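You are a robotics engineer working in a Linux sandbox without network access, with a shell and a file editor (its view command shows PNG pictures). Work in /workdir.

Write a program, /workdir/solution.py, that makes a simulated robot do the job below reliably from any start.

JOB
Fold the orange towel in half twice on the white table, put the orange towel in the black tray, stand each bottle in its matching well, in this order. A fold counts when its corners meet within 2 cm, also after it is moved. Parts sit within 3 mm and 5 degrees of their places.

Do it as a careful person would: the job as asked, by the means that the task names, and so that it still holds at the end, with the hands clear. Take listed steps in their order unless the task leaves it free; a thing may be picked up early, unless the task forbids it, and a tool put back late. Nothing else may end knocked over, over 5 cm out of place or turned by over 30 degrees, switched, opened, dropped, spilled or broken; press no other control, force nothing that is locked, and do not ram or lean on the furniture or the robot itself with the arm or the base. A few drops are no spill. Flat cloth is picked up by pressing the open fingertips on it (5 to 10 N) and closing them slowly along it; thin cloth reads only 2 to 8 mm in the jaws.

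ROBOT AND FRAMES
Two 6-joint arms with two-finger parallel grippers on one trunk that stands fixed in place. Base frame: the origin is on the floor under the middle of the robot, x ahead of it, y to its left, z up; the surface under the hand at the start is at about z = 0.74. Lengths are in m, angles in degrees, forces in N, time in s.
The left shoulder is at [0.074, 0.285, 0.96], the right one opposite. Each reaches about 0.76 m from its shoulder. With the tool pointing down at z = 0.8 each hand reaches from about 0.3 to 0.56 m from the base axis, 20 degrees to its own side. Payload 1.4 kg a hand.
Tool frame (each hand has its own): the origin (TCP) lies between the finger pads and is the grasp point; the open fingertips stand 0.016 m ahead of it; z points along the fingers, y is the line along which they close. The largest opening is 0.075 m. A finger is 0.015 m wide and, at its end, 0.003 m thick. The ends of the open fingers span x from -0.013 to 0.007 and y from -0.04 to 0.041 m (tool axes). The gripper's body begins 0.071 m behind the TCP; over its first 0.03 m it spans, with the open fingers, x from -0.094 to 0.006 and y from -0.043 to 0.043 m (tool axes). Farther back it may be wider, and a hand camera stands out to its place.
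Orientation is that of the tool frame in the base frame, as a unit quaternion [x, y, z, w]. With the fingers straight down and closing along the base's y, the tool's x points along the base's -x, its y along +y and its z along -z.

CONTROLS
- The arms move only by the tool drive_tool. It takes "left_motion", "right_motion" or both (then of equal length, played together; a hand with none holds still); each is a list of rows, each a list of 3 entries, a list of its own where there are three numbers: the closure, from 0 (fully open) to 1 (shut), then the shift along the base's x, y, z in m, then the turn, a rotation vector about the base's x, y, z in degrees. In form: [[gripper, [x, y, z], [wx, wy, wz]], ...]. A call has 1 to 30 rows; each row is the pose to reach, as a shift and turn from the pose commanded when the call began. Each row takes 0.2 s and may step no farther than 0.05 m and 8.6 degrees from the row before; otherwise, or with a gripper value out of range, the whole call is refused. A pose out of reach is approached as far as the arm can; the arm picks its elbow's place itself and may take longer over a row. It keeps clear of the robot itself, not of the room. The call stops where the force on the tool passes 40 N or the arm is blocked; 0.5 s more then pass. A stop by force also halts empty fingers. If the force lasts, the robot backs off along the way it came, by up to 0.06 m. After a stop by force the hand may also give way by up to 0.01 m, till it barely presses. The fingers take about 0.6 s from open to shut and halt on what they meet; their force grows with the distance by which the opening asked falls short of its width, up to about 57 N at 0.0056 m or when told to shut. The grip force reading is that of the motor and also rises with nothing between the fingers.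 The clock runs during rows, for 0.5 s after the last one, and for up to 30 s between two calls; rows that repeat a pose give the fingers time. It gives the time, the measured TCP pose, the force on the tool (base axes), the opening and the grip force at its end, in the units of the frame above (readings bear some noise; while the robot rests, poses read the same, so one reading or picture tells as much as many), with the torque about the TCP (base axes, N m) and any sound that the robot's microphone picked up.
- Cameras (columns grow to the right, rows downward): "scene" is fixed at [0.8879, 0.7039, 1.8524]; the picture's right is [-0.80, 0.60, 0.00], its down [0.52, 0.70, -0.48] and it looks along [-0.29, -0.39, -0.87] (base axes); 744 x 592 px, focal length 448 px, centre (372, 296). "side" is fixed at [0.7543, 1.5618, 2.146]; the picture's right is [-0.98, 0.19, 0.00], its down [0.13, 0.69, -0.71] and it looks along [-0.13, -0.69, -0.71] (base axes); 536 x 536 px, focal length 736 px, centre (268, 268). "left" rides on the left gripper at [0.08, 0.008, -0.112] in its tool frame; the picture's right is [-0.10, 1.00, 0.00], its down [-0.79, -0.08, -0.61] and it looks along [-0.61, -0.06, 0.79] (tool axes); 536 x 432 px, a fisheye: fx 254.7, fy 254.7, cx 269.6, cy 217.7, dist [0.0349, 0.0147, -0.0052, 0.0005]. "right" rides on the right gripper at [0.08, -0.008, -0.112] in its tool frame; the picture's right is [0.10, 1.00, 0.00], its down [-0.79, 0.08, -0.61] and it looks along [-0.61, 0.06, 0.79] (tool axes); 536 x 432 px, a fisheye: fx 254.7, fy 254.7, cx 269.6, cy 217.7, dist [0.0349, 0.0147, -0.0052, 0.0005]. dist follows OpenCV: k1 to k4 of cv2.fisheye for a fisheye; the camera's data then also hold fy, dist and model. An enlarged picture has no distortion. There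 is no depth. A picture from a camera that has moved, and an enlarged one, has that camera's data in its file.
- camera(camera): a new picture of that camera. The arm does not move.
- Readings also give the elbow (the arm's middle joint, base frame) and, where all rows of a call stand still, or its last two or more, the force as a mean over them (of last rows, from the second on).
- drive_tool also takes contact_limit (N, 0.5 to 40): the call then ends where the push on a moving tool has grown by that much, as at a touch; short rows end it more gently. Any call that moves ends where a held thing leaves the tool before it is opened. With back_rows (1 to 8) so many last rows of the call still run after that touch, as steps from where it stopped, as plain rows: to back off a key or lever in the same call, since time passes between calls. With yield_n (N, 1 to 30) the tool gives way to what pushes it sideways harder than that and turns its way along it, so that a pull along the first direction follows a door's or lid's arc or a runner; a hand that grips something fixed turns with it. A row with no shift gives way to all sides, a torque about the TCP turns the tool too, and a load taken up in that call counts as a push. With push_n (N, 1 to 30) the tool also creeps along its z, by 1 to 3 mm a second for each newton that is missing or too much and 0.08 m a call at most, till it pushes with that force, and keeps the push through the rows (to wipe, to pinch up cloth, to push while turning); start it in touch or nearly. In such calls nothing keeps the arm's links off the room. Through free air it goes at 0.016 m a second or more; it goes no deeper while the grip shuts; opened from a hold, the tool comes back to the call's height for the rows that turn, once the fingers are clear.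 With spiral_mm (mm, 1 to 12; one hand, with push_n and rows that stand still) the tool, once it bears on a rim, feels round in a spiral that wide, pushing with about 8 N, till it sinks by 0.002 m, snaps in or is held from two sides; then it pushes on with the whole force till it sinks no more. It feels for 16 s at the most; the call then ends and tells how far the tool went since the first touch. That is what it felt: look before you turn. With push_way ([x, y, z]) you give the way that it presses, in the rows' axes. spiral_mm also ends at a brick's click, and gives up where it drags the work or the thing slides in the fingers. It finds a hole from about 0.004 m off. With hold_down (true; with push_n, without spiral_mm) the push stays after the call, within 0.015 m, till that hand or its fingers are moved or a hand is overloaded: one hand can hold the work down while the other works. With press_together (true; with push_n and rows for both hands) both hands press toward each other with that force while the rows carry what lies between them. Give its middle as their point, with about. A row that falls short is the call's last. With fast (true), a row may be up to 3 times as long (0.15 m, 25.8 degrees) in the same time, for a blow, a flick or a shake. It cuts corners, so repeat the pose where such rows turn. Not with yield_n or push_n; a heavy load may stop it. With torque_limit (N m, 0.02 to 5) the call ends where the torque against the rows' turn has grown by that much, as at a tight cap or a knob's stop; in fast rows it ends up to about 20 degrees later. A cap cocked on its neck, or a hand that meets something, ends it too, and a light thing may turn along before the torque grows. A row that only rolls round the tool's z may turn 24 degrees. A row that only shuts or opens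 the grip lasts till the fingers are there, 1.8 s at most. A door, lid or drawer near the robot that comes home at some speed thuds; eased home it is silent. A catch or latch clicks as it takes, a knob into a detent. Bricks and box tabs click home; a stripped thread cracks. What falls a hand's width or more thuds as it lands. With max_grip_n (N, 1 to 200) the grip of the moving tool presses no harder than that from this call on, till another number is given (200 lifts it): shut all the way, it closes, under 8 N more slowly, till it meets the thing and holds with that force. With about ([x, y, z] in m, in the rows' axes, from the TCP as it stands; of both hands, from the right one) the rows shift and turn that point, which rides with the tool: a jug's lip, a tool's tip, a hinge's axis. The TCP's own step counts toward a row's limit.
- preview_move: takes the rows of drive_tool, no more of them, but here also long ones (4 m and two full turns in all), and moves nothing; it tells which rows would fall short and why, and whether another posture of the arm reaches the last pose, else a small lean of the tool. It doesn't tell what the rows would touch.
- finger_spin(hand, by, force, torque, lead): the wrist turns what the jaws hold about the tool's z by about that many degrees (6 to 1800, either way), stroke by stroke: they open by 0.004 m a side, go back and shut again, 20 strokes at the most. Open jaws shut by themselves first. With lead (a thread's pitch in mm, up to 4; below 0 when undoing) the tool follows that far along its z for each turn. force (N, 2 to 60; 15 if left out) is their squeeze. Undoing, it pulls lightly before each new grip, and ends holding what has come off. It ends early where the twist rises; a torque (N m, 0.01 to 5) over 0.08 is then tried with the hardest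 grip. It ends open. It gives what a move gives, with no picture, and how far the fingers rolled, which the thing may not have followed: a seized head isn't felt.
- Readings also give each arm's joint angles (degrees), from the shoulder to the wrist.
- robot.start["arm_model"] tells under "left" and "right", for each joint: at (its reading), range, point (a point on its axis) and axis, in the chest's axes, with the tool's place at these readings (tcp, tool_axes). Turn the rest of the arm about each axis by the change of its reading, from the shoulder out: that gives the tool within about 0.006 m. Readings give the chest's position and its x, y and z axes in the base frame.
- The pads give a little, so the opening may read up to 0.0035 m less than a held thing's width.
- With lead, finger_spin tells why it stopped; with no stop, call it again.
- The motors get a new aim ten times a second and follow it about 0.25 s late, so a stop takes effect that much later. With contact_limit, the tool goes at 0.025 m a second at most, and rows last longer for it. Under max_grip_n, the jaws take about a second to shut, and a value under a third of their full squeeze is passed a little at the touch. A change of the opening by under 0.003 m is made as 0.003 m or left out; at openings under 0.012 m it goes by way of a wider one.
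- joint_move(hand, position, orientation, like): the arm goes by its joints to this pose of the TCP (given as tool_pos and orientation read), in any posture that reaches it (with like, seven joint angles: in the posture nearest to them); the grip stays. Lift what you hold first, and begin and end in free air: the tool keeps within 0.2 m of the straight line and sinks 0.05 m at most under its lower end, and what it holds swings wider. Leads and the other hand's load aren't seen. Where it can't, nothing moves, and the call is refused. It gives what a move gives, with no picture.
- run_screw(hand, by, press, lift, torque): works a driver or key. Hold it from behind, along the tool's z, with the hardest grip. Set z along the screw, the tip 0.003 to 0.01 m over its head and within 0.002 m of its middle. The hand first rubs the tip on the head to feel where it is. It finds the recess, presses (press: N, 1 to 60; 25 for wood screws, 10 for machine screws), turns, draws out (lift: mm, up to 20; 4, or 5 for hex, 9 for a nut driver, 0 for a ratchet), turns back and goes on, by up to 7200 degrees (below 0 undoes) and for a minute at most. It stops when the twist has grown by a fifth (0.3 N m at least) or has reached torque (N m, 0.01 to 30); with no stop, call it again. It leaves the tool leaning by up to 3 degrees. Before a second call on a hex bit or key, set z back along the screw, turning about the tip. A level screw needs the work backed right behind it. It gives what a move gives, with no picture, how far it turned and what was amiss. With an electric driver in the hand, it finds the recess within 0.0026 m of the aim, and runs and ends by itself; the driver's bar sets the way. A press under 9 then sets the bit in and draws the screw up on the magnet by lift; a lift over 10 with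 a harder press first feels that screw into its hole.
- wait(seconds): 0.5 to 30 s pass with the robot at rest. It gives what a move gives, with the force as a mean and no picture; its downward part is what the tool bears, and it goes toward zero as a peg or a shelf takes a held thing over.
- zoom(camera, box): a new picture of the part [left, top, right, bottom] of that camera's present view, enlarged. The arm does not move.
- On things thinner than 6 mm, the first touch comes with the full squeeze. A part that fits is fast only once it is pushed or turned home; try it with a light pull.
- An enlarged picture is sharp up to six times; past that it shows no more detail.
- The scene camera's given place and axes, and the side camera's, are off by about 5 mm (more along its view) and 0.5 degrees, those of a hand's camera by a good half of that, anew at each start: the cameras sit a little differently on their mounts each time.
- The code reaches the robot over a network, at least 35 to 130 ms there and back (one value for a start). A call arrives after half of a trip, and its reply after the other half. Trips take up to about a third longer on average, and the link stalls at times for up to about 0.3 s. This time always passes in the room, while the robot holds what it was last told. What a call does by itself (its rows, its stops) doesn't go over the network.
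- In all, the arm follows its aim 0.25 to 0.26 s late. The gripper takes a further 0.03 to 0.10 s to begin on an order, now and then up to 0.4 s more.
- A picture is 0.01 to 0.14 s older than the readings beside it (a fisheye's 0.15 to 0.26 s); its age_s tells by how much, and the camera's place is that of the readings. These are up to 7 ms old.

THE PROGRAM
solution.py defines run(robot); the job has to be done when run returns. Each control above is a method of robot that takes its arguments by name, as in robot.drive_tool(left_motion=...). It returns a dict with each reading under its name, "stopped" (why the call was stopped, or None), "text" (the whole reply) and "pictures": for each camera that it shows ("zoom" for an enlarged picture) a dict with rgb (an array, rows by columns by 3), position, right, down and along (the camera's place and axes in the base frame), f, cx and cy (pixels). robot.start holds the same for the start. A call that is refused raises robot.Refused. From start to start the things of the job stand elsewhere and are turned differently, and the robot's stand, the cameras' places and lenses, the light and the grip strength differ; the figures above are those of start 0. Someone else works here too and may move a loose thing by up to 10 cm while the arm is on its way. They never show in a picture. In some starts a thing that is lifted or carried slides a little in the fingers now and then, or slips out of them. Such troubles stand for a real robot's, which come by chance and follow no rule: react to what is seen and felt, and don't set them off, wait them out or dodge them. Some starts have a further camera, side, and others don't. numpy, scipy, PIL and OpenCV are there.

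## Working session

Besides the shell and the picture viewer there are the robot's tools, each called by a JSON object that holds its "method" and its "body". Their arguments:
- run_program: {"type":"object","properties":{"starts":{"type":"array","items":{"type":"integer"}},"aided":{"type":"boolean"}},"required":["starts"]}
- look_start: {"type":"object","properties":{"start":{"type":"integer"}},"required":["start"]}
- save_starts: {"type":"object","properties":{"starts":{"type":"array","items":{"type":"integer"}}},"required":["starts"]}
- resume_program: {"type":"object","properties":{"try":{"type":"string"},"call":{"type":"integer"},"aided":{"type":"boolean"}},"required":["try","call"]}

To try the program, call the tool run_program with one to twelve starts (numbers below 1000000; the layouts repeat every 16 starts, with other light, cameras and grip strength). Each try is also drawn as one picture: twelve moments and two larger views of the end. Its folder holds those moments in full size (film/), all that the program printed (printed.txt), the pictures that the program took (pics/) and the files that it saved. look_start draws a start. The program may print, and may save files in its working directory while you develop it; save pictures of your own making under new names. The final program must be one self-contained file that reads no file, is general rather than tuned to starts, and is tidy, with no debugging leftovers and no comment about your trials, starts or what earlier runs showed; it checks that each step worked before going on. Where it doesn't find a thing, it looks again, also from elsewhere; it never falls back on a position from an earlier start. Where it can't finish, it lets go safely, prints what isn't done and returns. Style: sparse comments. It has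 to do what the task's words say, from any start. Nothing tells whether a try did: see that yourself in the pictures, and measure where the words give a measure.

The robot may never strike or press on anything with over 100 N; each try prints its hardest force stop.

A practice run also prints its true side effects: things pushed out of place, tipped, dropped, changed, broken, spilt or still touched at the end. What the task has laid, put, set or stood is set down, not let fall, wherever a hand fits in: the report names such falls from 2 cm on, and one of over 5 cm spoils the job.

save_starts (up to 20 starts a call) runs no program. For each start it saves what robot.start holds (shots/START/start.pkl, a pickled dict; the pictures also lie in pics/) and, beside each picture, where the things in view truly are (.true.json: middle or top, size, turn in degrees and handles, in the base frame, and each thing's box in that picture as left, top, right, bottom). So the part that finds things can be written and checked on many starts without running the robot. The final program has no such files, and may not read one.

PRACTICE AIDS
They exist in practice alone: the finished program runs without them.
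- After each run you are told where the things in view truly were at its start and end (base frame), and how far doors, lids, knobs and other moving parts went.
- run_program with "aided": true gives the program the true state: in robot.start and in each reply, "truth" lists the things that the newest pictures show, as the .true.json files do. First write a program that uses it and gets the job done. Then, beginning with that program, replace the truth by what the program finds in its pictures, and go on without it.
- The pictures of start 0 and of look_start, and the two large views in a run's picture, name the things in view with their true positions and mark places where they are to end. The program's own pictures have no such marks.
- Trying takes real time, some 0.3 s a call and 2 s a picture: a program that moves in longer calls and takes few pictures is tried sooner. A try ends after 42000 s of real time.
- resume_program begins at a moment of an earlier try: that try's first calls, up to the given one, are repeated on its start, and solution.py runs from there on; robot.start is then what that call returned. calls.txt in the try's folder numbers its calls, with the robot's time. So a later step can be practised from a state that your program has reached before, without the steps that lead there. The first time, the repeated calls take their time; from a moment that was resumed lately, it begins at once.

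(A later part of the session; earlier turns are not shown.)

{"method": "run_program", "body": {"starts": [400,401,403,404,405,406,407,408,409,412,413,415]}}

```text
start 400: the program ran to its end; ended at 760 s after 496 calls; force stops 0; side effects: none; picture: runs/186_start400/film.png
truly, at the start (base frame, m): orange towel middle [0.423, 0.229, 0.76], its own corners [[0.398, 0.278, 0.743], [0.293, 0.218, 0.743], [0.557, 0.095, 0.746], [0.434, 0.325, 0.747]], 35% lying open; white table top [0.55, 0.065, 0.74], turned -90.0 degrees; black tray top [0.37, -0.158, 0.744], turned -90.0 degrees; glaze bottle middle [0.266, -0.332, 0.795], turned 4.0 degrees; polish bottle middle [0.383, -0.345, 0.795], turned -53.0 degrees; sealant bottle middle [0.661, -0.224, 0.79], turned -32.0 degrees; compound bottle middle [0.274, -0.435, 0.79], turned 103.0 degrees; wax bottle middle [0.682, -0.352, 0.785], turned -171.0 degrees; black tray middle [0.37, -0.125, 0.755], turned -90.0 degrees
truly, at the end (base frame, m): orange towel middle [0.372, -0.151, 0.756], its own corners [[0.294, -0.066, 0.766], [0.302, -0.054, 0.759], [0.308, -0.048, 0.752], [0.306, -0.05, 0.747]], 27% lying open; white table top [0.55, 0.065, 0.74], turned -90.0 degrees; black tray top [0.37, -0.158, 0.744], turned -90.0 degrees; glaze bottle middle [0.478, -0.006, 0.799], turned -26.0 degrees; polish bottle middle [0.423, -0.006, 0.799], turned -83.0 degrees; sealant bottle middle [0.371, -0.006, 0.794], turned -1.0 degrees; compound bottle middle [0.316, -0.007, 0.794], turned 152.0 degrees; wax bottle middle [0.263, -0.005, 0.789], turned -91.0 degrees; black tray middle [0.37, -0.125, 0.755], turned -90.0 degrees
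Done.

start 401: the program ran to its end; ended at 781 s after 517 calls; force stops 0; side effects: none; picture: runs/186_start401/film.png
truly, at the start (base frame, m): orange towel middle [0.506, 0.284, 0.761], its own corners [[0.497, 0.341, 0.743], [0.38, 0.297, 0.743], [0.609, 0.182, 0.745], [0.541, 0.387, 0.744]], 31% lying open; white table top [0.6, 0.065, 0.74], turned -90.0 degrees; black tray top [0.42, -0.158, 0.744], turned -90.0 degrees; glaze bottle middle [0.331, -0.355, 0.795], turned 174.0 degrees; polish bottle middle [0.449, -0.423, 0.795], turned 26.0 degrees; sealant bottle middle [0.375, -0.418, 0.79], turned -113.0 degrees; compound bottle middle [0.449, -0.331, 0.79], turned 153.0 degrees; wax bottle middle [0.698, -0.322, 0.785], turned 121.0 degrees; black tray middle [0.42, -0.125, 0.755], turned -90.0 degrees; timing belt middle [0.48, -0.785, 0.751], turned 0.0 degrees; brown kit box lid flap middle [0.435, -0.891, 0.741], turned to 0.0 degrees (shut 90.0, open 0.0)
truly, at the end (base frame, m): orange towel middle [0.416, -0.134, 0.756], its own corners [[0.333, -0.061, 0.764], [0.323, -0.059, 0.758], [0.325, -0.06, 0.753], [0.326, -0.061, 0.747]], 26% lying open; white table top [0.6, 0.065, 0.74], turned -90.0 degrees; black tray top [0.42, -0.158, 0.744], turned -90.0 degrees; glaze bottle middle [0.529, -0.006, 0.799], turned -117.0 degrees; polish bottle middle [0.473, -0.006, 0.799], turned 56.0 degrees; sealant bottle middle [0.42, -0.006, 0.794], turned -93.0 degrees; compound bottle middle [0.365, -0.005, 0.794], turned 144.0 degrees; wax bottle middle [0.313, -0.005, 0.789], turned 171.0 degrees; black tray middle [0.42, -0.125, 0.755], turned -90.0 degrees
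truly, parts that move: brown kit box lid flap turns from 90 (shut) to 0 (open) degrees: 0 at the start, 0 to 0 on the way, 0 at the end
Done.

start 403: the program ran to its end; ended at 669 s after 453 calls; force stops 0; side effects: none; picture: runs/186_start403/film.png
truly, at the start (base frame, m): orange towel middle [0.486, 0.254, 0.76], its own corners [[0.396, 0.308, 0.743], [0.38, 0.19, 0.743], [0.67, 0.215, 0.745], [0.472, 0.356, 0.745]], 33% lying open; white table top [0.6, 0.065, 0.74], turned -90.0 degrees; black tray top [0.42, -0.158, 0.744], turned -90.0 degrees; glaze bottle middle [0.506, -0.456, 0.795], turned -60.0 degrees; polish bottle middle [0.4, -0.483, 0.795], turned 138.0 degrees; sealant bottle middle [0.682, -0.286, 0.79], turned 160.0 degrees; compound bottle middle [0.368, -0.352, 0.79], turned 158.0 degrees; wax bottle middle [0.59, -0.333, 0.785], turned 37.0 degrees; black tray middle [0.42, -0.125, 0.755], turned -90.0 degrees
truly, at the end (base frame, m): orange towel middle [0.432, -0.156, 0.756], its own corners [[0.361, -0.057, 0.762], [0.361, -0.056, 0.756], [0.361, -0.057, 0.751], [0.36, -0.072, 0.768]], 26% lying open; white table top [0.6, 0.065, 0.74], turned -90.0 degrees; black tray top [0.42, -0.158, 0.744], turned -90.0 degrees; glaze bottle middle [0.529, -0.006, 0.799], turned -10.0 degrees; polish bottle middle [0.474, -0.007, 0.799], turned 178.0 degrees; sealant bottle middle [0.42, -0.005, 0.794], turned 180.0 degrees; compound bottle middle [0.365, -0.006, 0.794], turned 168.0 degrees; wax bottle middle [0.313, -0.005, 0.789], turned 87.0 degrees; black tray middle [0.42, -0.125, 0.755], turned -90.0 degrees
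truly, parts that move: brown kit box lid flap turns from 90 (shut) to 0 (open) degrees: 0 at the start, 0 to 0 on the way, 0 at the end
Done.

start 404: the program ran to its end; ended at 710 s after 453 calls; force stops 0; side effects: none; picture: runs/186_start404/film.png
truly, at the start (base frame, m): orange towel middle [0.543, 0.241, 0.76], its own corners [[0.516, 0.29, 0.743], [0.416, 0.228, 0.743], [0.679, 0.142, 0.745], [0.58, 0.362, 0.744]], 34% lying open; white table top [0.65, 0.015, 0.74], turned -90.0 degrees; black tray top [0.47, -0.208, 0.744], turned -90.0 degrees; glaze bottle middle [0.37, -0.38, 0.795], turned -150.0 degrees; polish bottle middle [0.534, -0.501, 0.795], turned -34.0 degrees; sealant bottle middle [0.709, -0.353, 0.79], turned -66.0 degrees; compound bottle middle [0.383, -0.514, 0.79], turned -171.0 degrees; wax bottle middle [0.491, -0.424, 0.785], turned 53.0 degrees; black tray middle [0.47, -0.175, 0.755], turned -90.0 degrees; timing belt middle [0.53, -0.835, 0.751], turned 0.0 degrees
truly, at the end (base frame, m): orange towel middle [0.471, -0.207, 0.756], its own corners [[0.389, -0.113, 0.759], [0.386, -0.122, 0.754], [0.385, -0.126, 0.748], [0.393, -0.126, 0.77]], 26% lying open; white table top [0.65, 0.015, 0.74], turned -90.0 degrees; black tray top [0.47, -0.208, 0.744], turned -90.0 degrees; glaze bottle middle [0.579, -0.056, 0.799], turned -110.0 degrees; polish bottle middle [0.523, -0.056, 0.799], turned -14.0 degrees; sealant bottle middle [0.469, -0.055, 0.794], turned -65.0 degrees; compound bottle middle [0.417, -0.055, 0.794], turned -131.0 degrees; wax bottle middle [0.363, -0.056, 0.789], turned 103.0 degrees; black tray middle [0.47, -0.175, 0.755], turned -90.0 degrees
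truly, parts that move: brown kit box lid flap turns from 90 (shut) to 0 (open) degrees: 0 at the start, 0 to 0 on the way, 0 at the end
Done.

start 405: the program ran to its end; ended at 698 s after 480 calls; force stops 1, the hardest at 45 N; side effects: none; picture: runs/186_start405/film.png
truly, at the start (base frame, m): orange towel middle [0.368, 0.237, 0.761], its own corners [[0.336, 0.307, 0.743], [0.25, 0.215, 0.743], [0.524, 0.147, 0.746], [0.393, 0.35, 0.746]], 30% lying open; white table top [0.5, 0.015, 0.74], turned -90.0 degrees; black tray top [0.32, -0.208, 0.744], turned -90.0 degrees; glaze bottle middle [0.297, -0.411, 0.795], turned -22.0 degrees; polish bottle middle [0.202, -0.494, 0.795], turned -43.0 degrees; sealant bottle middle [0.614, -0.326, 0.79], turned 104.0 degrees; compound bottle middle [0.535, -0.355, 0.79], turned 24.0 degrees; wax bottle middle [0.464, -0.414, 0.785], turned -92.0 degrees; black tray middle [0.32, -0.175, 0.755], turned -90.0 degrees
truly, at the end (base frame, m): orange towel middle [0.332, -0.205, 0.756], its own corners [[0.266, -0.102, 0.758], [0.267, -0.103, 0.753], [0.266, -0.103, 0.747], [0.265, -0.114, 0.771]], 26% lying open; white table top [0.5, 0.015, 0.74], turned -90.0 degrees; black tray top [0.32, -0.208, 0.744], turned -90.0 degrees; glaze bottle middle [0.427, -0.056, 0.799], turned -28.0 degrees; polish bottle middle [0.375, -0.056, 0.799], turned 7.0 degrees; sealant bottle middle [0.32, -0.055, 0.794], turned 105.0 degrees; compound bottle middle [0.267, -0.056, 0.794], turned 171.0 degrees; wax bottle middle [0.212, -0.056, 0.789], turned 54.0 degrees; black tray middle [0.32, -0.175, 0.755], turned -90.0 degrees
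Done.

start 406: the program ran to its end; ended at 800 s after 539 calls; force stops 0; side effects: none; picture: runs/186_start406/film.png
truly, at the start (base frame, m): orange towel middle [0.469, 0.289, 0.76], its own corners [[0.447, 0.352, 0.743], [0.341, 0.279, 0.743], [0.599, 0.153, 0.746], [0.488, 0.399, 0.746]], 35% lying open; white table top [0.6, 0.065, 0.74], turned -90.0 degrees; black tray top [0.42, -0.158, 0.744], turned -90.0 degrees; glaze bottle middle [0.252, -0.382, 0.795], turned -143.0 degrees; polish bottle middle [0.349, -0.343, 0.795], turned -166.0 degrees; sealant bottle middle [0.665, -0.273, 0.79], turned 138.0 degrees; compound bottle middle [0.419, -0.407, 0.79], turned -111.0 degrees; wax bottle middle [0.562, -0.37, 0.785], turned 127.0 degrees; black tray middle [0.42, -0.125, 0.755], turned -90.0 degrees
truly, at the end (base frame, m): orange towel middle [0.412, -0.162, 0.756], its own corners [[0.324, -0.08, 0.758], [0.315, -0.085, 0.752], [0.317, -0.09, 0.747], [0.323, -0.095, 0.768]], 26% lying open; white table top [0.6, 0.065, 0.74], turned -90.0 degrees; black tray top [0.42, -0.158, 0.744], turned -90.0 degrees; glaze bottle middle [0.529, -0.006, 0.799], turned -12.0 degrees; polish bottle middle [0.473, -0.006, 0.799], turned -166.0 degrees; sealant bottle middle [0.421, -0.005, 0.794], turned 149.0 degrees; compound bottle middle [0.366, -0.007, 0.794], turned -92.0 degrees; wax bottle middle [0.313, -0.006, 0.789], turned 177.0 degrees; black tray middle [0.42, -0.125, 0.755], turned -90.0 degrees
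Done.

start 407: the program ran to its end; ended at 728 s after 502 calls; force stops 0; side effects: none; picture: runs/186_start407/film.png
truly, at the start (base frame, m): orange towel middle [0.398, 0.407, 0.759], its own corners [[0.324, 0.462, 0.743], [0.294, 0.348, 0.743], [0.573, 0.357, 0.745], [0.408, 0.523, 0.743]], 31% lying open; white table top [0.55, 0.115, 0.74], turned -90.0 degrees; black tray top [0.37, -0.108, 0.744], turned -90.0 degrees; glaze bottle middle [0.327, -0.305, 0.795], turned 20.0 degrees; polish bottle middle [0.395, -0.37, 0.795], turned 10.0 degrees; sealant bottle middle [0.257, -0.414, 0.79], turned 83.0 degrees; compound bottle middle [0.481, -0.403, 0.79], turned 16.0 degrees; wax bottle middle [0.638, -0.307, 0.785], turned 86.0 degrees; black tray middle [0.37, -0.075, 0.755], turned -90.0 degrees; timing belt middle [0.43, -0.735, 0.751], turned 0.0 degrees; brown kit box lid flap middle [0.385, -0.841, 0.741], turned to 0.0 degrees (shut 90.0, open 0.0)
truly, at the end (base frame, m): orange towel middle [0.372, -0.107, 0.757], its own corners [[0.296, -0.011, 0.762], [0.296, -0.017, 0.755], [0.297, -0.018, 0.749], [0.294, -0.02, 0.767]], 25% lying open; white table top [0.55, 0.115, 0.74], turned -90.0 degrees; black tray top [0.37, -0.108, 0.744], turned -90.0 degrees; glaze bottle middle [0.478, 0.043, 0.799], turned 100.0 degrees; polish bottle middle [0.424, 0.043, 0.799], turned 20.0 degrees; sealant bottle middle [0.37, 0.043, 0.794], turned 163.0 degrees; compound bottle middle [0.315, 0.045, 0.794], turned 37.0 degrees; wax bottle middle [0.263, 0.045, 0.789], turned 166.0 degrees; timing belt middle [0.43, -0.735, 0.751], turned 0.0 degrees; black tray middle [0.37, -0.075, 0.755], turned -90.0 degrees
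truly, parts that move: brown kit box lid flap turns from 90 (shut) to 0 (open) degrees: 0 at the start, 0 to 0 on the way, 0 at the end
Done.

start 408: the program ran to its end; ended at 832 s after 589 calls; force stops 0; side effects: none; picture: runs/186_start408/film.png
truly, at the start (base frame, m): orange towel middle [0.514, 0.331, 0.757], its own corners [[0.42, 0.381, 0.743], [0.425, 0.267, 0.743], [0.696, 0.282, 0.746], [0.507, 0.446, 0.744]], 37% lying open; white table top [0.6, 0.165, 0.74], turned -90.0 degrees; black tray top [0.42, -0.058, 0.744], turned -90.0 degrees; glaze bottle middle [0.317, -0.303, 0.795], turned -42.0 degrees; polish bottle middle [0.559, -0.305, 0.795], turned 73.0 degrees; sealant bottle middle [0.497, -0.231, 0.79], turned 166.0 degrees; compound bottle middle [0.666, -0.306, 0.79], turned -68.0 degrees; wax bottle middle [0.35, -0.231, 0.785], turned 157.0 degrees; black tray middle [0.42, -0.025, 0.755], turned -90.0 degrees; timing belt middle [0.48, -0.685, 0.751], turned 0.0 degrees; brown kit box lid flap middle [0.435, -0.791, 0.741], turned to 0.0 degrees (shut 90.0, open 0.0)
truly, at the end (base frame, m): orange towel middle [0.421, -0.059, 0.757], its own corners [[0.351, 0.041, 0.76], [0.344, 0.03, 0.757], [0.347, 0.031, 0.75], [0.345, 0.027, 0.768]], 26% lying open; white table top [0.6, 0.165, 0.74], turned -90.0 degrees; black tray top [0.42, -0.058, 0.744], turned -90.0 degrees; glaze bottle middle [0.53, 0.095, 0.799], turned -62.0 degrees; polish bottle middle [0.475, 0.095, 0.799], turned 48.0 degrees; sealant bottle middle [0.421, 0.094, 0.794], turned 156.0 degrees; compound bottle middle [0.366, 0.096, 0.794], turned -47.0 degrees; wax bottle middle [0.313, 0.094, 0.789], turned 148.0 degrees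; timing belt middle [0.48, -0.685, 0.751], turned 0.0 degrees
truly, parts that move: brown kit box lid flap turns from 90 (shut) to 0 (open) degrees: 0 at the start, 0 to 0 on the way, 0 at the end
Done.

start 409: the program ran to its end; ended at 1028 s after 700 calls; force stops 0; side effects: none; picture: runs/186_start409/film.png
truly, at the start (base frame, m): orange towel middle [0.547, 0.208, 0.759], its own corners [[0.536, 0.275, 0.744], [0.444, 0.196, 0.743], [0.683, 0.078, 0.745], [0.569, 0.313, 0.745]], 33% lying open; white table top [0.65, 0.015, 0.74], turned -90.0 degrees; black tray top [0.47, -0.208, 0.744], turned -90.0 degrees; glaze bottle middle [0.366, -0.401, 0.795], turned -32.0 degrees; polish bottle middle [0.578, -0.475, 0.795], turned -21.0 degrees; sealant bottle middle [0.5, -0.46, 0.79], turned -180.0 degrees; compound bottle middle [0.461, -0.383, 0.79], turned -35.0 degrees; wax bottle middle [0.689, -0.463, 0.785], turned 178.0 degrees; black tray middle [0.47, -0.175, 0.755], turned -90.0 degrees
truly, at the end (base frame, m): orange towel middle [0.467, -0.199, 0.756], its own corners [[0.374, -0.122, 0.763], [0.386, -0.115, 0.759], [0.396, -0.101, 0.752], [0.394, -0.104, 0.747]], 27% lying open; white table top [0.65, 0.015, 0.74], turned -90.0 degrees; black tray top [0.47, -0.208, 0.744], turned -90.0 degrees; glaze bottle middle [0.579, -0.056, 0.799], turned 18.0 degrees; polish bottle middle [0.525, -0.056, 0.799], turned -20.0 degrees; sealant bottle middle [0.47, -0.056, 0.794], turned -149.0 degrees; compound bottle middle [0.417, -0.055, 0.794], turned 5.0 degrees; wax bottle middle [0.363, -0.056, 0.789], turned -171.0 degrees; black tray middle [0.47, -0.175, 0.755], turned -90.0 degrees
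Done.

start 412: the program ran to its end; ended at 724 s after 492 calls; force stops 0; side effects: none; picture: runs/186_start412/film.png
truly, at the start (base frame, m): orange towel middle [0.568, 0.34, 0.758], its own corners [[0.517, 0.393, 0.743], [0.452, 0.284, 0.743], [0.734, 0.286, 0.746], [0.581, 0.444, 0.743]], 36% lying open; white table top [0.65, 0.115, 0.74], turned -90.0 degrees; black tray top [0.47, -0.108, 0.744], turned -90.0 degrees; glaze bottle middle [0.397, -0.325, 0.795], turned 175.0 degrees; polish bottle middle [0.549, -0.28, 0.795], turned -102.0 degrees; sealant bottle middle [0.729, -0.203, 0.79], turned 67.0 degrees; compound bottle middle [0.321, -0.295, 0.79], turned -160.0 degrees; wax bottle middle [0.527, -0.355, 0.785], turned 179.0 degrees; black tray middle [0.47, -0.075, 0.755], turned -90.0 degrees; timing belt middle [0.53, -0.735, 0.751], turned 0.0 degrees
truly, at the end (base frame, m): orange towel middle [0.462, -0.097, 0.757], its own corners [[0.378, -0.021, 0.76], [0.377, -0.011, 0.755], [0.378, -0.009, 0.749], [0.386, -0.022, 0.766]], 26% lying open; white table top [0.65, 0.115, 0.74], turned -90.0 degrees; black tray top [0.47, -0.108, 0.744], turned -90.0 degrees; glaze bottle middle [0.579, 0.045, 0.799], turned 162.0 degrees; polish bottle middle [0.525, 0.044, 0.799], turned -92.0 degrees; sealant bottle middle [0.471, 0.045, 0.794], turned 60.0 degrees; compound bottle middle [0.416, 0.043, 0.794], turned -161.0 degrees; wax bottle middle [0.363, 0.045, 0.789], turned -130.0 degrees
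Done.

start 413: the program ran to its end; ended at 811 s after 537 calls; force stops 0; side effects: none; picture: runs/186_start413/film.png
truly, at the start (base frame, m): orange towel middle [0.463, 0.168, 0.761], its own corners [[0.446, 0.237, 0.743], [0.363, 0.152, 0.743], [0.596, 0.103, 0.743], [0.467, 0.261, 0.757]], 29% lying open; white table top [0.65, 0.015, 0.74], turned -90.0 degrees; black tray top [0.47, -0.208, 0.744], turned -90.0 degrees; glaze bottle middle [0.339, -0.383, 0.795], turned 102.0 degrees; polish bottle middle [0.507, -0.378, 0.795], turned -86.0 degrees; sealant bottle middle [0.317, -0.462, 0.79], turned 25.0 degrees; compound bottle middle [0.4, -0.479, 0.79], turned -57.0 degrees; wax bottle middle [0.639, -0.391, 0.785], turned -43.0 degrees; black tray middle [0.47, -0.175, 0.755], turned -90.0 degrees
truly, at the end (base frame, m): orange towel middle [0.471, -0.2, 0.756], its own corners [[0.385, -0.122, 0.765], [0.381, -0.105, 0.759], [0.388, -0.12, 0.752], [0.39, -0.125, 0.747]], 27% lying open; white table top [0.65, 0.015, 0.74], turned -90.0 degrees; black tray top [0.47, -0.208, 0.744], turned -90.0 degrees; glaze bottle middle [0.578, -0.056, 0.799], turned 152.0 degrees; polish bottle middle [0.523, -0.056, 0.799], turned -76.0 degrees; sealant bottle middle [0.47, -0.057, 0.794], turned 45.0 degrees; compound bottle middle [0.416, -0.056, 0.794], turned -27.0 degrees; wax bottle middle [0.363, -0.054, 0.789], turned -24.0 degrees; black tray middle [0.47, -0.175, 0.755], turned -90.0 degrees
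Done.

start 415: the program ran to its end; ended at 649 s after 447 calls; force stops 0; side effects: none; picture: runs/186_start415/film.png
truly, at the start (base frame, m): orange towel middle [0.442, 0.337, 0.759], its own corners [[0.431, 0.39, 0.743], [0.325, 0.319, 0.743], [0.594, 0.226, 0.747], [0.461, 0.445, 0.745]], 34% lying open; white table top [0.55, 0.115, 0.74], turned -90.0 degrees; black tray top [0.37, -0.108, 0.744], turned -90.0 degrees; glaze bottle middle [0.284, -0.402, 0.795], turned 40.0 degrees; polish bottle middle [0.578, -0.117, 0.795], turned 149.0 degrees; sealant bottle middle [0.736, -0.26, 0.79], turned 174.0 degrees; compound bottle middle [0.405, -0.394, 0.79], turned 57.0 degrees; wax bottle middle [0.394, -0.316, 0.785], turned 118.0 degrees; black tray middle [0.37, -0.075, 0.755], turned -90.0 degrees; timing belt middle [0.43, -0.735, 0.751], turned 0.0 degrees
truly, at the end (base frame, m): orange towel middle [0.372, -0.089, 0.756], its own corners [[0.29, 0.004, 0.758], [0.289, 0.003, 0.752], [0.289, -0.01, 0.748], [0.29, -0.009, 0.769]], 26% lying open; white table top [0.55, 0.115, 0.74], turned -90.0 degrees; black tray top [0.37, -0.108, 0.744], turned -90.0 degrees; glaze bottle middle [0.479, 0.045, 0.799], turned 149.0 degrees; polish bottle middle [0.425, 0.044, 0.799], turned 139.0 degrees; sealant bottle middle [0.37, 0.044, 0.794], turned 174.0 degrees; compound bottle middle [0.315, 0.045, 0.794], turned 67.0 degrees; wax bottle middle [0.263, 0.044, 0.789], turned -172.0 degrees; timing belt middle [0.43, -0.735, 0.751], turned 0.0 degrees; black tray middle [0.37, -0.075, 0.755], turned -90.0 degrees
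truly, parts that move: brown kit box lid flap turns from 90 (shut) to 0 (open) degrees: 0 at the start, 0 to 0 on the way, 0 at the end
Done.
```

```bash
cd /workdir; cp solution.py dev/final_186.py; cp -r src dev/src_186; sed -n 1,232p src/f_towel.py
```

```text
PATIENCE, MOST_PULLS = 10, 70
SLACK = [a + b for a in (0, 180) for b in range(-45, 46, 15)]
Hold = namedtuple('Hold', 'inset bite bank opening yaw tilt faces hem beyond')
HOLDS_BY_LAYERS = {1: (Hold(0.024, 0.022, 4, 0.068, 0, -20, ONE_LAYER, 0.039, (0.003, -0.0135)),
                       Hold(0.024, 0.022, 4, 0.068, 0, -20, ONE_LAYER, 0.039, (-0.0035, -0.009))),
                   2: (Hold(0.02, 0.018, 22, 0.075, 0, 28, ROLLED, 0.0, (0.003, 0.002)),
                       Hold(0.03, 0.027, 12, 0.072, -180, 28, TWO_LAYERS, 0.05, (0.023, 0.0085)))}
PLEATED, ASIDE = np.array([[0, 0.004], [-0.004, 0.003]]), 0.011


def carry(rig, paths, step):
    arrived = rig.together(paths, step)
    if any(arm.width < 0.001 for arm in paths):
        raise Setback('the towel left the fingers')
    if not arrived:
        raise Setback('the arms were held up')


class HeldEdge:
    """The near edge of the towel, held by its two corners and folded away from the robot.

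    A loose corner is pinched up into a hem, which uses up some of its length (more if it is pleated) and springs open when let go.
    The first fold is laid a little to one side, as its outer layer loses length in the second.
    """

    def __init__(self, rig, tray, right, left, layers):
        self.rig, self.tray, self.layers, self.corners = rig, tray, layers, {rig.right: right, rig.left: left}
        self.sign, self.holds = {rig.right: 1, rig.left: -1}, dict(zip(self.corners, HOLDS_BY_LAYERS[layers]))
        self.across, self.thick = heading(left.tip - right.tip), 0.005 * layers - 0.001
        self.span, self.pleated, self.aside, self.inset, self.tilt, self.grips = SIDE / layers, False, ASIDE, {}, {}, {}
        for arm, hold in self.holds.items():
            offset = hold.bite * way(self.across - 90) + self.sign[arm] * hold.inset * way(self.across)
            self.grips[arm] = offset, grip_rot(arm, self.corners[arm].tip + offset, self.across + hold.yaw, (0, -10, 10),
                                               leaning(self.across - 90, hold.bank), hold.tilt)
        self.reachable = all(rot is not None for _, rot in self.grips.values())

    def allow(self, shifts):
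        """Shifts the places where the right and the left corner are to land, ahead and to the left."""
        self.holds = {arm: hold._replace(beyond=hold.beyond + by) for (arm, hold), by in zip(self.holds.items(), np.broadcast_to(shifts, (2, 2)))}

    def take(self):
        """Grips both corners, notes how far in from the sides the fingers have shut, and gives the edge's middle."""
        (right, left), tips = self.corners, []
        left.travel(*left.eased(at(self.corners[left].tip + [0.02, 0.02], TABLE + 0.15), self.grips[left][1]))
        for arm, corner in self.corners.items():
            if arm is left and self.layers == 2:
                away = leaning(self.across, max(0, 37 - self.tilt[right]))
                right.follow([right.eased(right.aim + right.aim_rot @ TIPS, away @ right.aim_rot)])
            tip, grip = scoop(arm, corner, *self.grips[arm], self.holds[arm].opening, corner_near, self.holds[arm].faces)
            self.tilt[arm] = math.degrees(math.asin(arm.rot[:2, 2] @ way(self.across + self.holds[arm].yaw)))
            self.inset[arm] = (grip - tip + self.grips[arm][0]) / 2 @ way(self.across) * self.sign[arm] - 0.002
            tips.append(tip)
        if self.layers == 2:
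            self.span = (tips[1] - tips[0]) @ way(self.across)
        else:
            self.pleated, wrinkled = any(arm.width > 0.008 for arm in self.holds), np.clip(0.98 * SIDE - dist(*tips), -0.012, 0.012)
            self.allow(PLEATED * self.pleated - [0.35 * wrinkled, 0.0001 * (self.tilt[right] - 20)])
        LOG('insets', list(self.inset.values()), dist(*tips), self.across, list(self.tilt.values()))
        LOG('snap', self.rig, at(sum(tips) / 2, 0.77), 0.04 + self.span / 2)
        return sum(tips) / 2

    def banked(self, arm, point, bank, across):
        """The hand's pose at a point, leaning back and aside no farther than keeps its camera above the tray."""
        for less in range(0, 25, 2):
            rot = leaning(across - 90, bank + less) @ tool_rot(across + self.holds[arm].yaw, self.tilt[arm] - less)
            pos, rot = arm.eased(point, rot)
            if (pos + rot @ CAMERA)[2] > arm.floor + RIM + 0.026:
                break
        return pos, rot

    def pose(self, arm, lower, short, height, bank, across):
        """The pose that holds a corner so far short of its lower one, and so high."""
        hold, ahead = self.holds[arm], way(across - 90)
        flap = at((SIDE / 2 - short) * ahead, height)
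        point = at(lower - SIDE / 2 * ahead + self.sign[arm] * self.inset[arm] * way(across), arm.floor) + flap - hold.hem * unit(flap)
        return self.banked(arm, point, bank, across)

    def move(self, legs, step=0.03):
        carry(self.rig, {arm: [leg[arm] for leg in legs] for arm in self.sign}, step)

    def sweep(self, middle, *legs, across=90):
        """Moves the edge through legs of (short, height, bank), as measured from the middle of the far edge."""
        self.move([{arm: self.pose(arm, middle - sign * (self.span - 0.006) / 2 * way(across), *leg, across)
                    for arm, sign in self.sign.items()} for leg in legs])

    def lower_corners(self, middle):
        """The free corners as each hand sees its own, and the heading of their edge; None if they lie badly."""
        lower = {}
        for arm, sign in self.sign.items():
            guess, out = middle - [0, sign * self.span / 2], way(-45 * sign)
            shape = Shape.find(arm.look(), guess, 0.15, arm.floor + self.thick)
            good = [c.tip for c in (shape.corners + [shape.extreme(out)] if shape else [])
                    if (c.clean > 0.4 or self.layers > 1) and c.out @ out > 0.85 and dist(c.tip, guess) < 0.08]
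            LOG('lower', arm.hand, guess, shape and [(c.tip, c.clean) for c in shape.corners if dist(c.tip, guess) < 0.09])
            if not good:
                return None
            lower[arm] = max(good, key=lambda tip: tip @ out)
        edge = lower[self.rig.left] - lower[self.rig.right]
        LOG('edge', np.linalg.norm(edge), heading(edge))
        return (lower, heading(edge)) if abs(np.linalg.norm(edge) - self.span) < 0.02 * self.layers and abs(heading(edge) - 90) < 10 * self.layers else None

    def land(self, lower, across):
        """Sets the held corners down on the free ones, along a path that brings the fold no farther than its place."""
        sag, ahead = {arm: np.zeros(3) for arm in lower}, way(across - 90)

        def over(short, height):
            slack = np.array([0, max(0, self.span - dist(*lower.values()))]) / 2
            return {arm: self.pose(arm, tip + (self.holds[arm].beyond - self.sign[arm] * slack) @ way([across - 90, across]) + sag[arm][:2],
                                   short, height + 1.5 * self.thick + sag[arm][2], -30, across) for arm, tip in lower.items()}

        for legs in ([(0.085, 0.104)], [(0.064, 0.099), (0.043, 0.069), (0.03, 0.044)]):
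            self.move([over(*leg) for leg in legs], 0.015)
            sag = {arm: arm.aim - arm.pos for arm in lower}
        for arm, sign in self.sign.items():
            view = self.tray.hide_wells(arm.look()) if arm is self.rig.right else arm.look()
            seen = corner_near(view, lower[arm], way(across - 90 - 45 * sign), arm.floor + self.holds[arm].faces, 0.025)
            LOG('lower', arm.hand, None if seen is None else 1000 * (seen - lower[arm]), 1000 * (arm.aim - arm.pos))
            lower[arm] = lower[arm] if seen is None else seen
        self.move([over(0.019, 0.024), over(0.011, 0.012)], 0.01)
        LOG('tips', [(1000 * (arm.tips - at(tip, arm.floor)), round(arm.width, 4), round(math.degrees(math.asin(arm.rot[:2, 2] @ ahead))), round(self.tilt[arm])) for arm, tip in lower.items()])
        LOG('snap', self.rig, at(sum(lower.values()) / 2 - 0.08 * ahead, 0.77), 0.05 + self.span / 2)
        self.unroll({arm: tip + sag[arm][:2] for arm, tip in lower.items() if self.holds[arm].hem}, across, sag)
        for arm in lower:
            if not self.holds[arm].hem:
                arm.open(0.018 + self.thick, 4)
                arm.follow([arm.eased(arm.aim + at(out * ahead, rise), arm.aim_rot, about=np.zeros(3))
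                            for out, rise in ((0.019, 0.012), (0.026, 0.06))], 0.02)
        LOG('snap', self.rig, at(sum(lower.values()) / 2 - 0.08 * ahead, 0.77), 0.05 + self.span / 2)

    def unroll(self, lower, across, sag):
        """Lets go so that the nearer finger flips the hem open."""
        ahead, width = way(across - 90), 0.04

        def pose(arm, short, height):
            hold = self.holds[arm]
            rot, inward = tool_rot(across + hold.yaw, self.tilt[arm]), hold.beyond[1] + self.sign[arm] * self.inset[arm]
            point = at(lower[arm] - short * ahead + inward * way(across), arm.floor + 0.01 * (self.layers - 1) + height + sag[arm][2])
            return arm.eased(point, rot, about=TIPS - np.sign(rot[:2, 1] @ ahead) * np.array([0, width / 2, 0]))

        for arm in lower:
            arm.grip = np.linspace(1, closure(width), 6)
        self.rig.play({arm: arm.steps([pose(arm, 0.066, 0.018)], count=4) + [pose(arm, 0.066, 0.018)] * 3 for arm in lower}, max_grip_n=200)
        legs = (0.058, 0.019), (0.043, 0.026), (0.025, 0.031), (0.005, 0.031), (0.0, 0.06)
        self.rig.together({arm: [pose(arm, *leg) for leg in legs] for arm in lower}, 0.01)

    def stroking(self, arm, tip, short, height, bank, across):
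        point = at(tip + np.array([-short, 0.02 * self.sign[arm]]) @ way([across - 90, across]), arm.floor + height)
        return self.banked(arm, point, bank, across)

    def smooth(self, corners, across):
        """Strokes out the kinks that the fingers have left in the corners."""
        top = 2 * self.thick
        legs = [(0.045, top + 0.06), (0.045, top + 0.01), (0.012, top + 0.005)] + [(0.012, top / 2 - 0.012)] * 2 + [(0.012, top + 0.1)]
        for arm in corners:
            arm.grip = 1.0
        self.rig.together({arm: [self.stroking(arm, tip, *leg, 0, across) for leg in legs] for arm, tip in corners.items()}, 0.015)

    def iron(self, corners, across):
        """Runs the shut fingers close over the top layer and out to its corners, which opens a hem."""
        top = 2 * LAYER + 0.004
        for arm in reversed(corners):
            arm.travel(*self.stroking(arm, corners[arm], 0.125, top + 0.05, -25, across), 0)
        for legs in ([(0.115, 0.02)], [(0.11, 0), (0.035, 0), (0.015, 0.006), (0, 0.012), (0, 0.1)]):
            sag = {arm: arm.aim - arm.pos for arm in corners}
            self.rig.together({arm: [self.stroking(arm, tip + sag[arm][:2], short, top + rise + sag[arm][2], -25, across) for short, rise in legs]
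                               for arm, tip in corners.items()}, 0.008)

    def neaten(self, corners, across):
        """Smooths the corners, works on the top layer while it falls short, and gives what it still lacks."""
        self.smooth(corners, across)
        for left in (2, 1, 0):
            self.rig.right.park()
            if self.layers == 2:
                return square_up(self.rig.left, corners[self.rig.left], across)
            gap = 0.0
            for arm, sign in self.sign.items():
                corners[arm], short = ledges(self.rig.left, corners[arm], way([across - 90, across - 90 - 90 * sign]), 2)
                gap, self.aside = max(gap, short[0]), short[1]
            if gap < 0.013 or not left:
                return gap
            self.iron(corners, across)

    def shake_out(self, end):
        """Hangs the towel up and lays it down again, brushing the table so that the far edge trails."""
        self.sweep(end, (0.03, 0.28, 0), (-0.07, 0.385, 0))
        self.rig.wait()
        LOG('snap', self.rig, at(end, 0.93), 0.28)
        LOG('hands', [1000 * arm.tips for arm in self.sign])
        self.sweep(end, (-0.05, 0.352, 0), (0.025, 0.338, 0), (0.06, 0.3, 0), (0.11, 0.25, 0), (0.165, 0.24, 5))

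    def turn_over(self, end):
        """Hangs the towel up and lays it down the other way round, so that its free edge becomes the near one."""
        self.sweep(end, (0.11, 0.28, 0), (0.15, 0.385, 0))
        self.rig.wait()
        LOG('snap', self.rig, at(end - [0.12, 0], 0.93), 0.28)
        self.sweep(end, (0.14, 0.352, 0), (0.06, 0.338, 0), (0.025, 0.3, 0), (-0.015, 0.25, 0), (-0.09, 0.14, 0), (-0.14, 0.03, 10))
        LOG('snap', self.rig, at(end, 0.77), 0.28)
        for arm in self.sign:
            let_go(arm)

    def fold(self, end, flat):
        """Draws the towel in till the middle of its far edge lies here, folds it over and gives the gap between its corners.

        On a towel that did not lie flat, a thick grip may be a corner that is turned under.
        """
        self.sweep(self.take() + SIDE * way(self.across - 90), (SIDE - 0.015, 0.06, 15), across=self.across)
        self.sweep(end, (0.15, 0.16, 12), (0.165, 0.24, 5))
        doubtful = not flat and any(arm.width > 0.007 for arm in self.sign)
        LOG('widths', [arm.width for arm in self.sign])
        for attempt in range(0 if doubtful else 3 - self.layers):
            if attempt or not flat:
                self.shake_out(end)
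            LOG('snap', self.rig, at(end - [0.08, 0], 0.83), 0.1 + self.span / 2)
            self.sweep(end, (0.175 + 0.007 * self.pleated, 0.185, 0), (0.125, 0.128, -15) if self.layers == 1 else (0.112, 0.116, -15))
            lower = self.lower_corners(end)
            if lower:
                self.land(*lower)
                return self.neaten(*lower)
        if self.layers == 1:
            self.turn_over(end)
        raise Setback('the towel did not lie down straight')


class TowelJob:
    """Spreads the towel beside the tray, folds it twice and lays it in the tray."""

    def __init__(self, rig, tray):
        self.rig, self.tray, self.table = rig, tray, Table(tray)
        self.brink = self.table.low[0] + 0.025
        self.low = np.array([max(self.brink + 0.04, 0.325), tray.middle[1] + TRAY_HALF[1] + 0.05])
        self.least = np.array([max(self.brink + 0.01, 0.26), self.low[1] - 0.035])
        self.middle, self.folds, self.doubled, self.hoists, self.loose = self.low + SIDE / 2, 0, False, 0, 45
```

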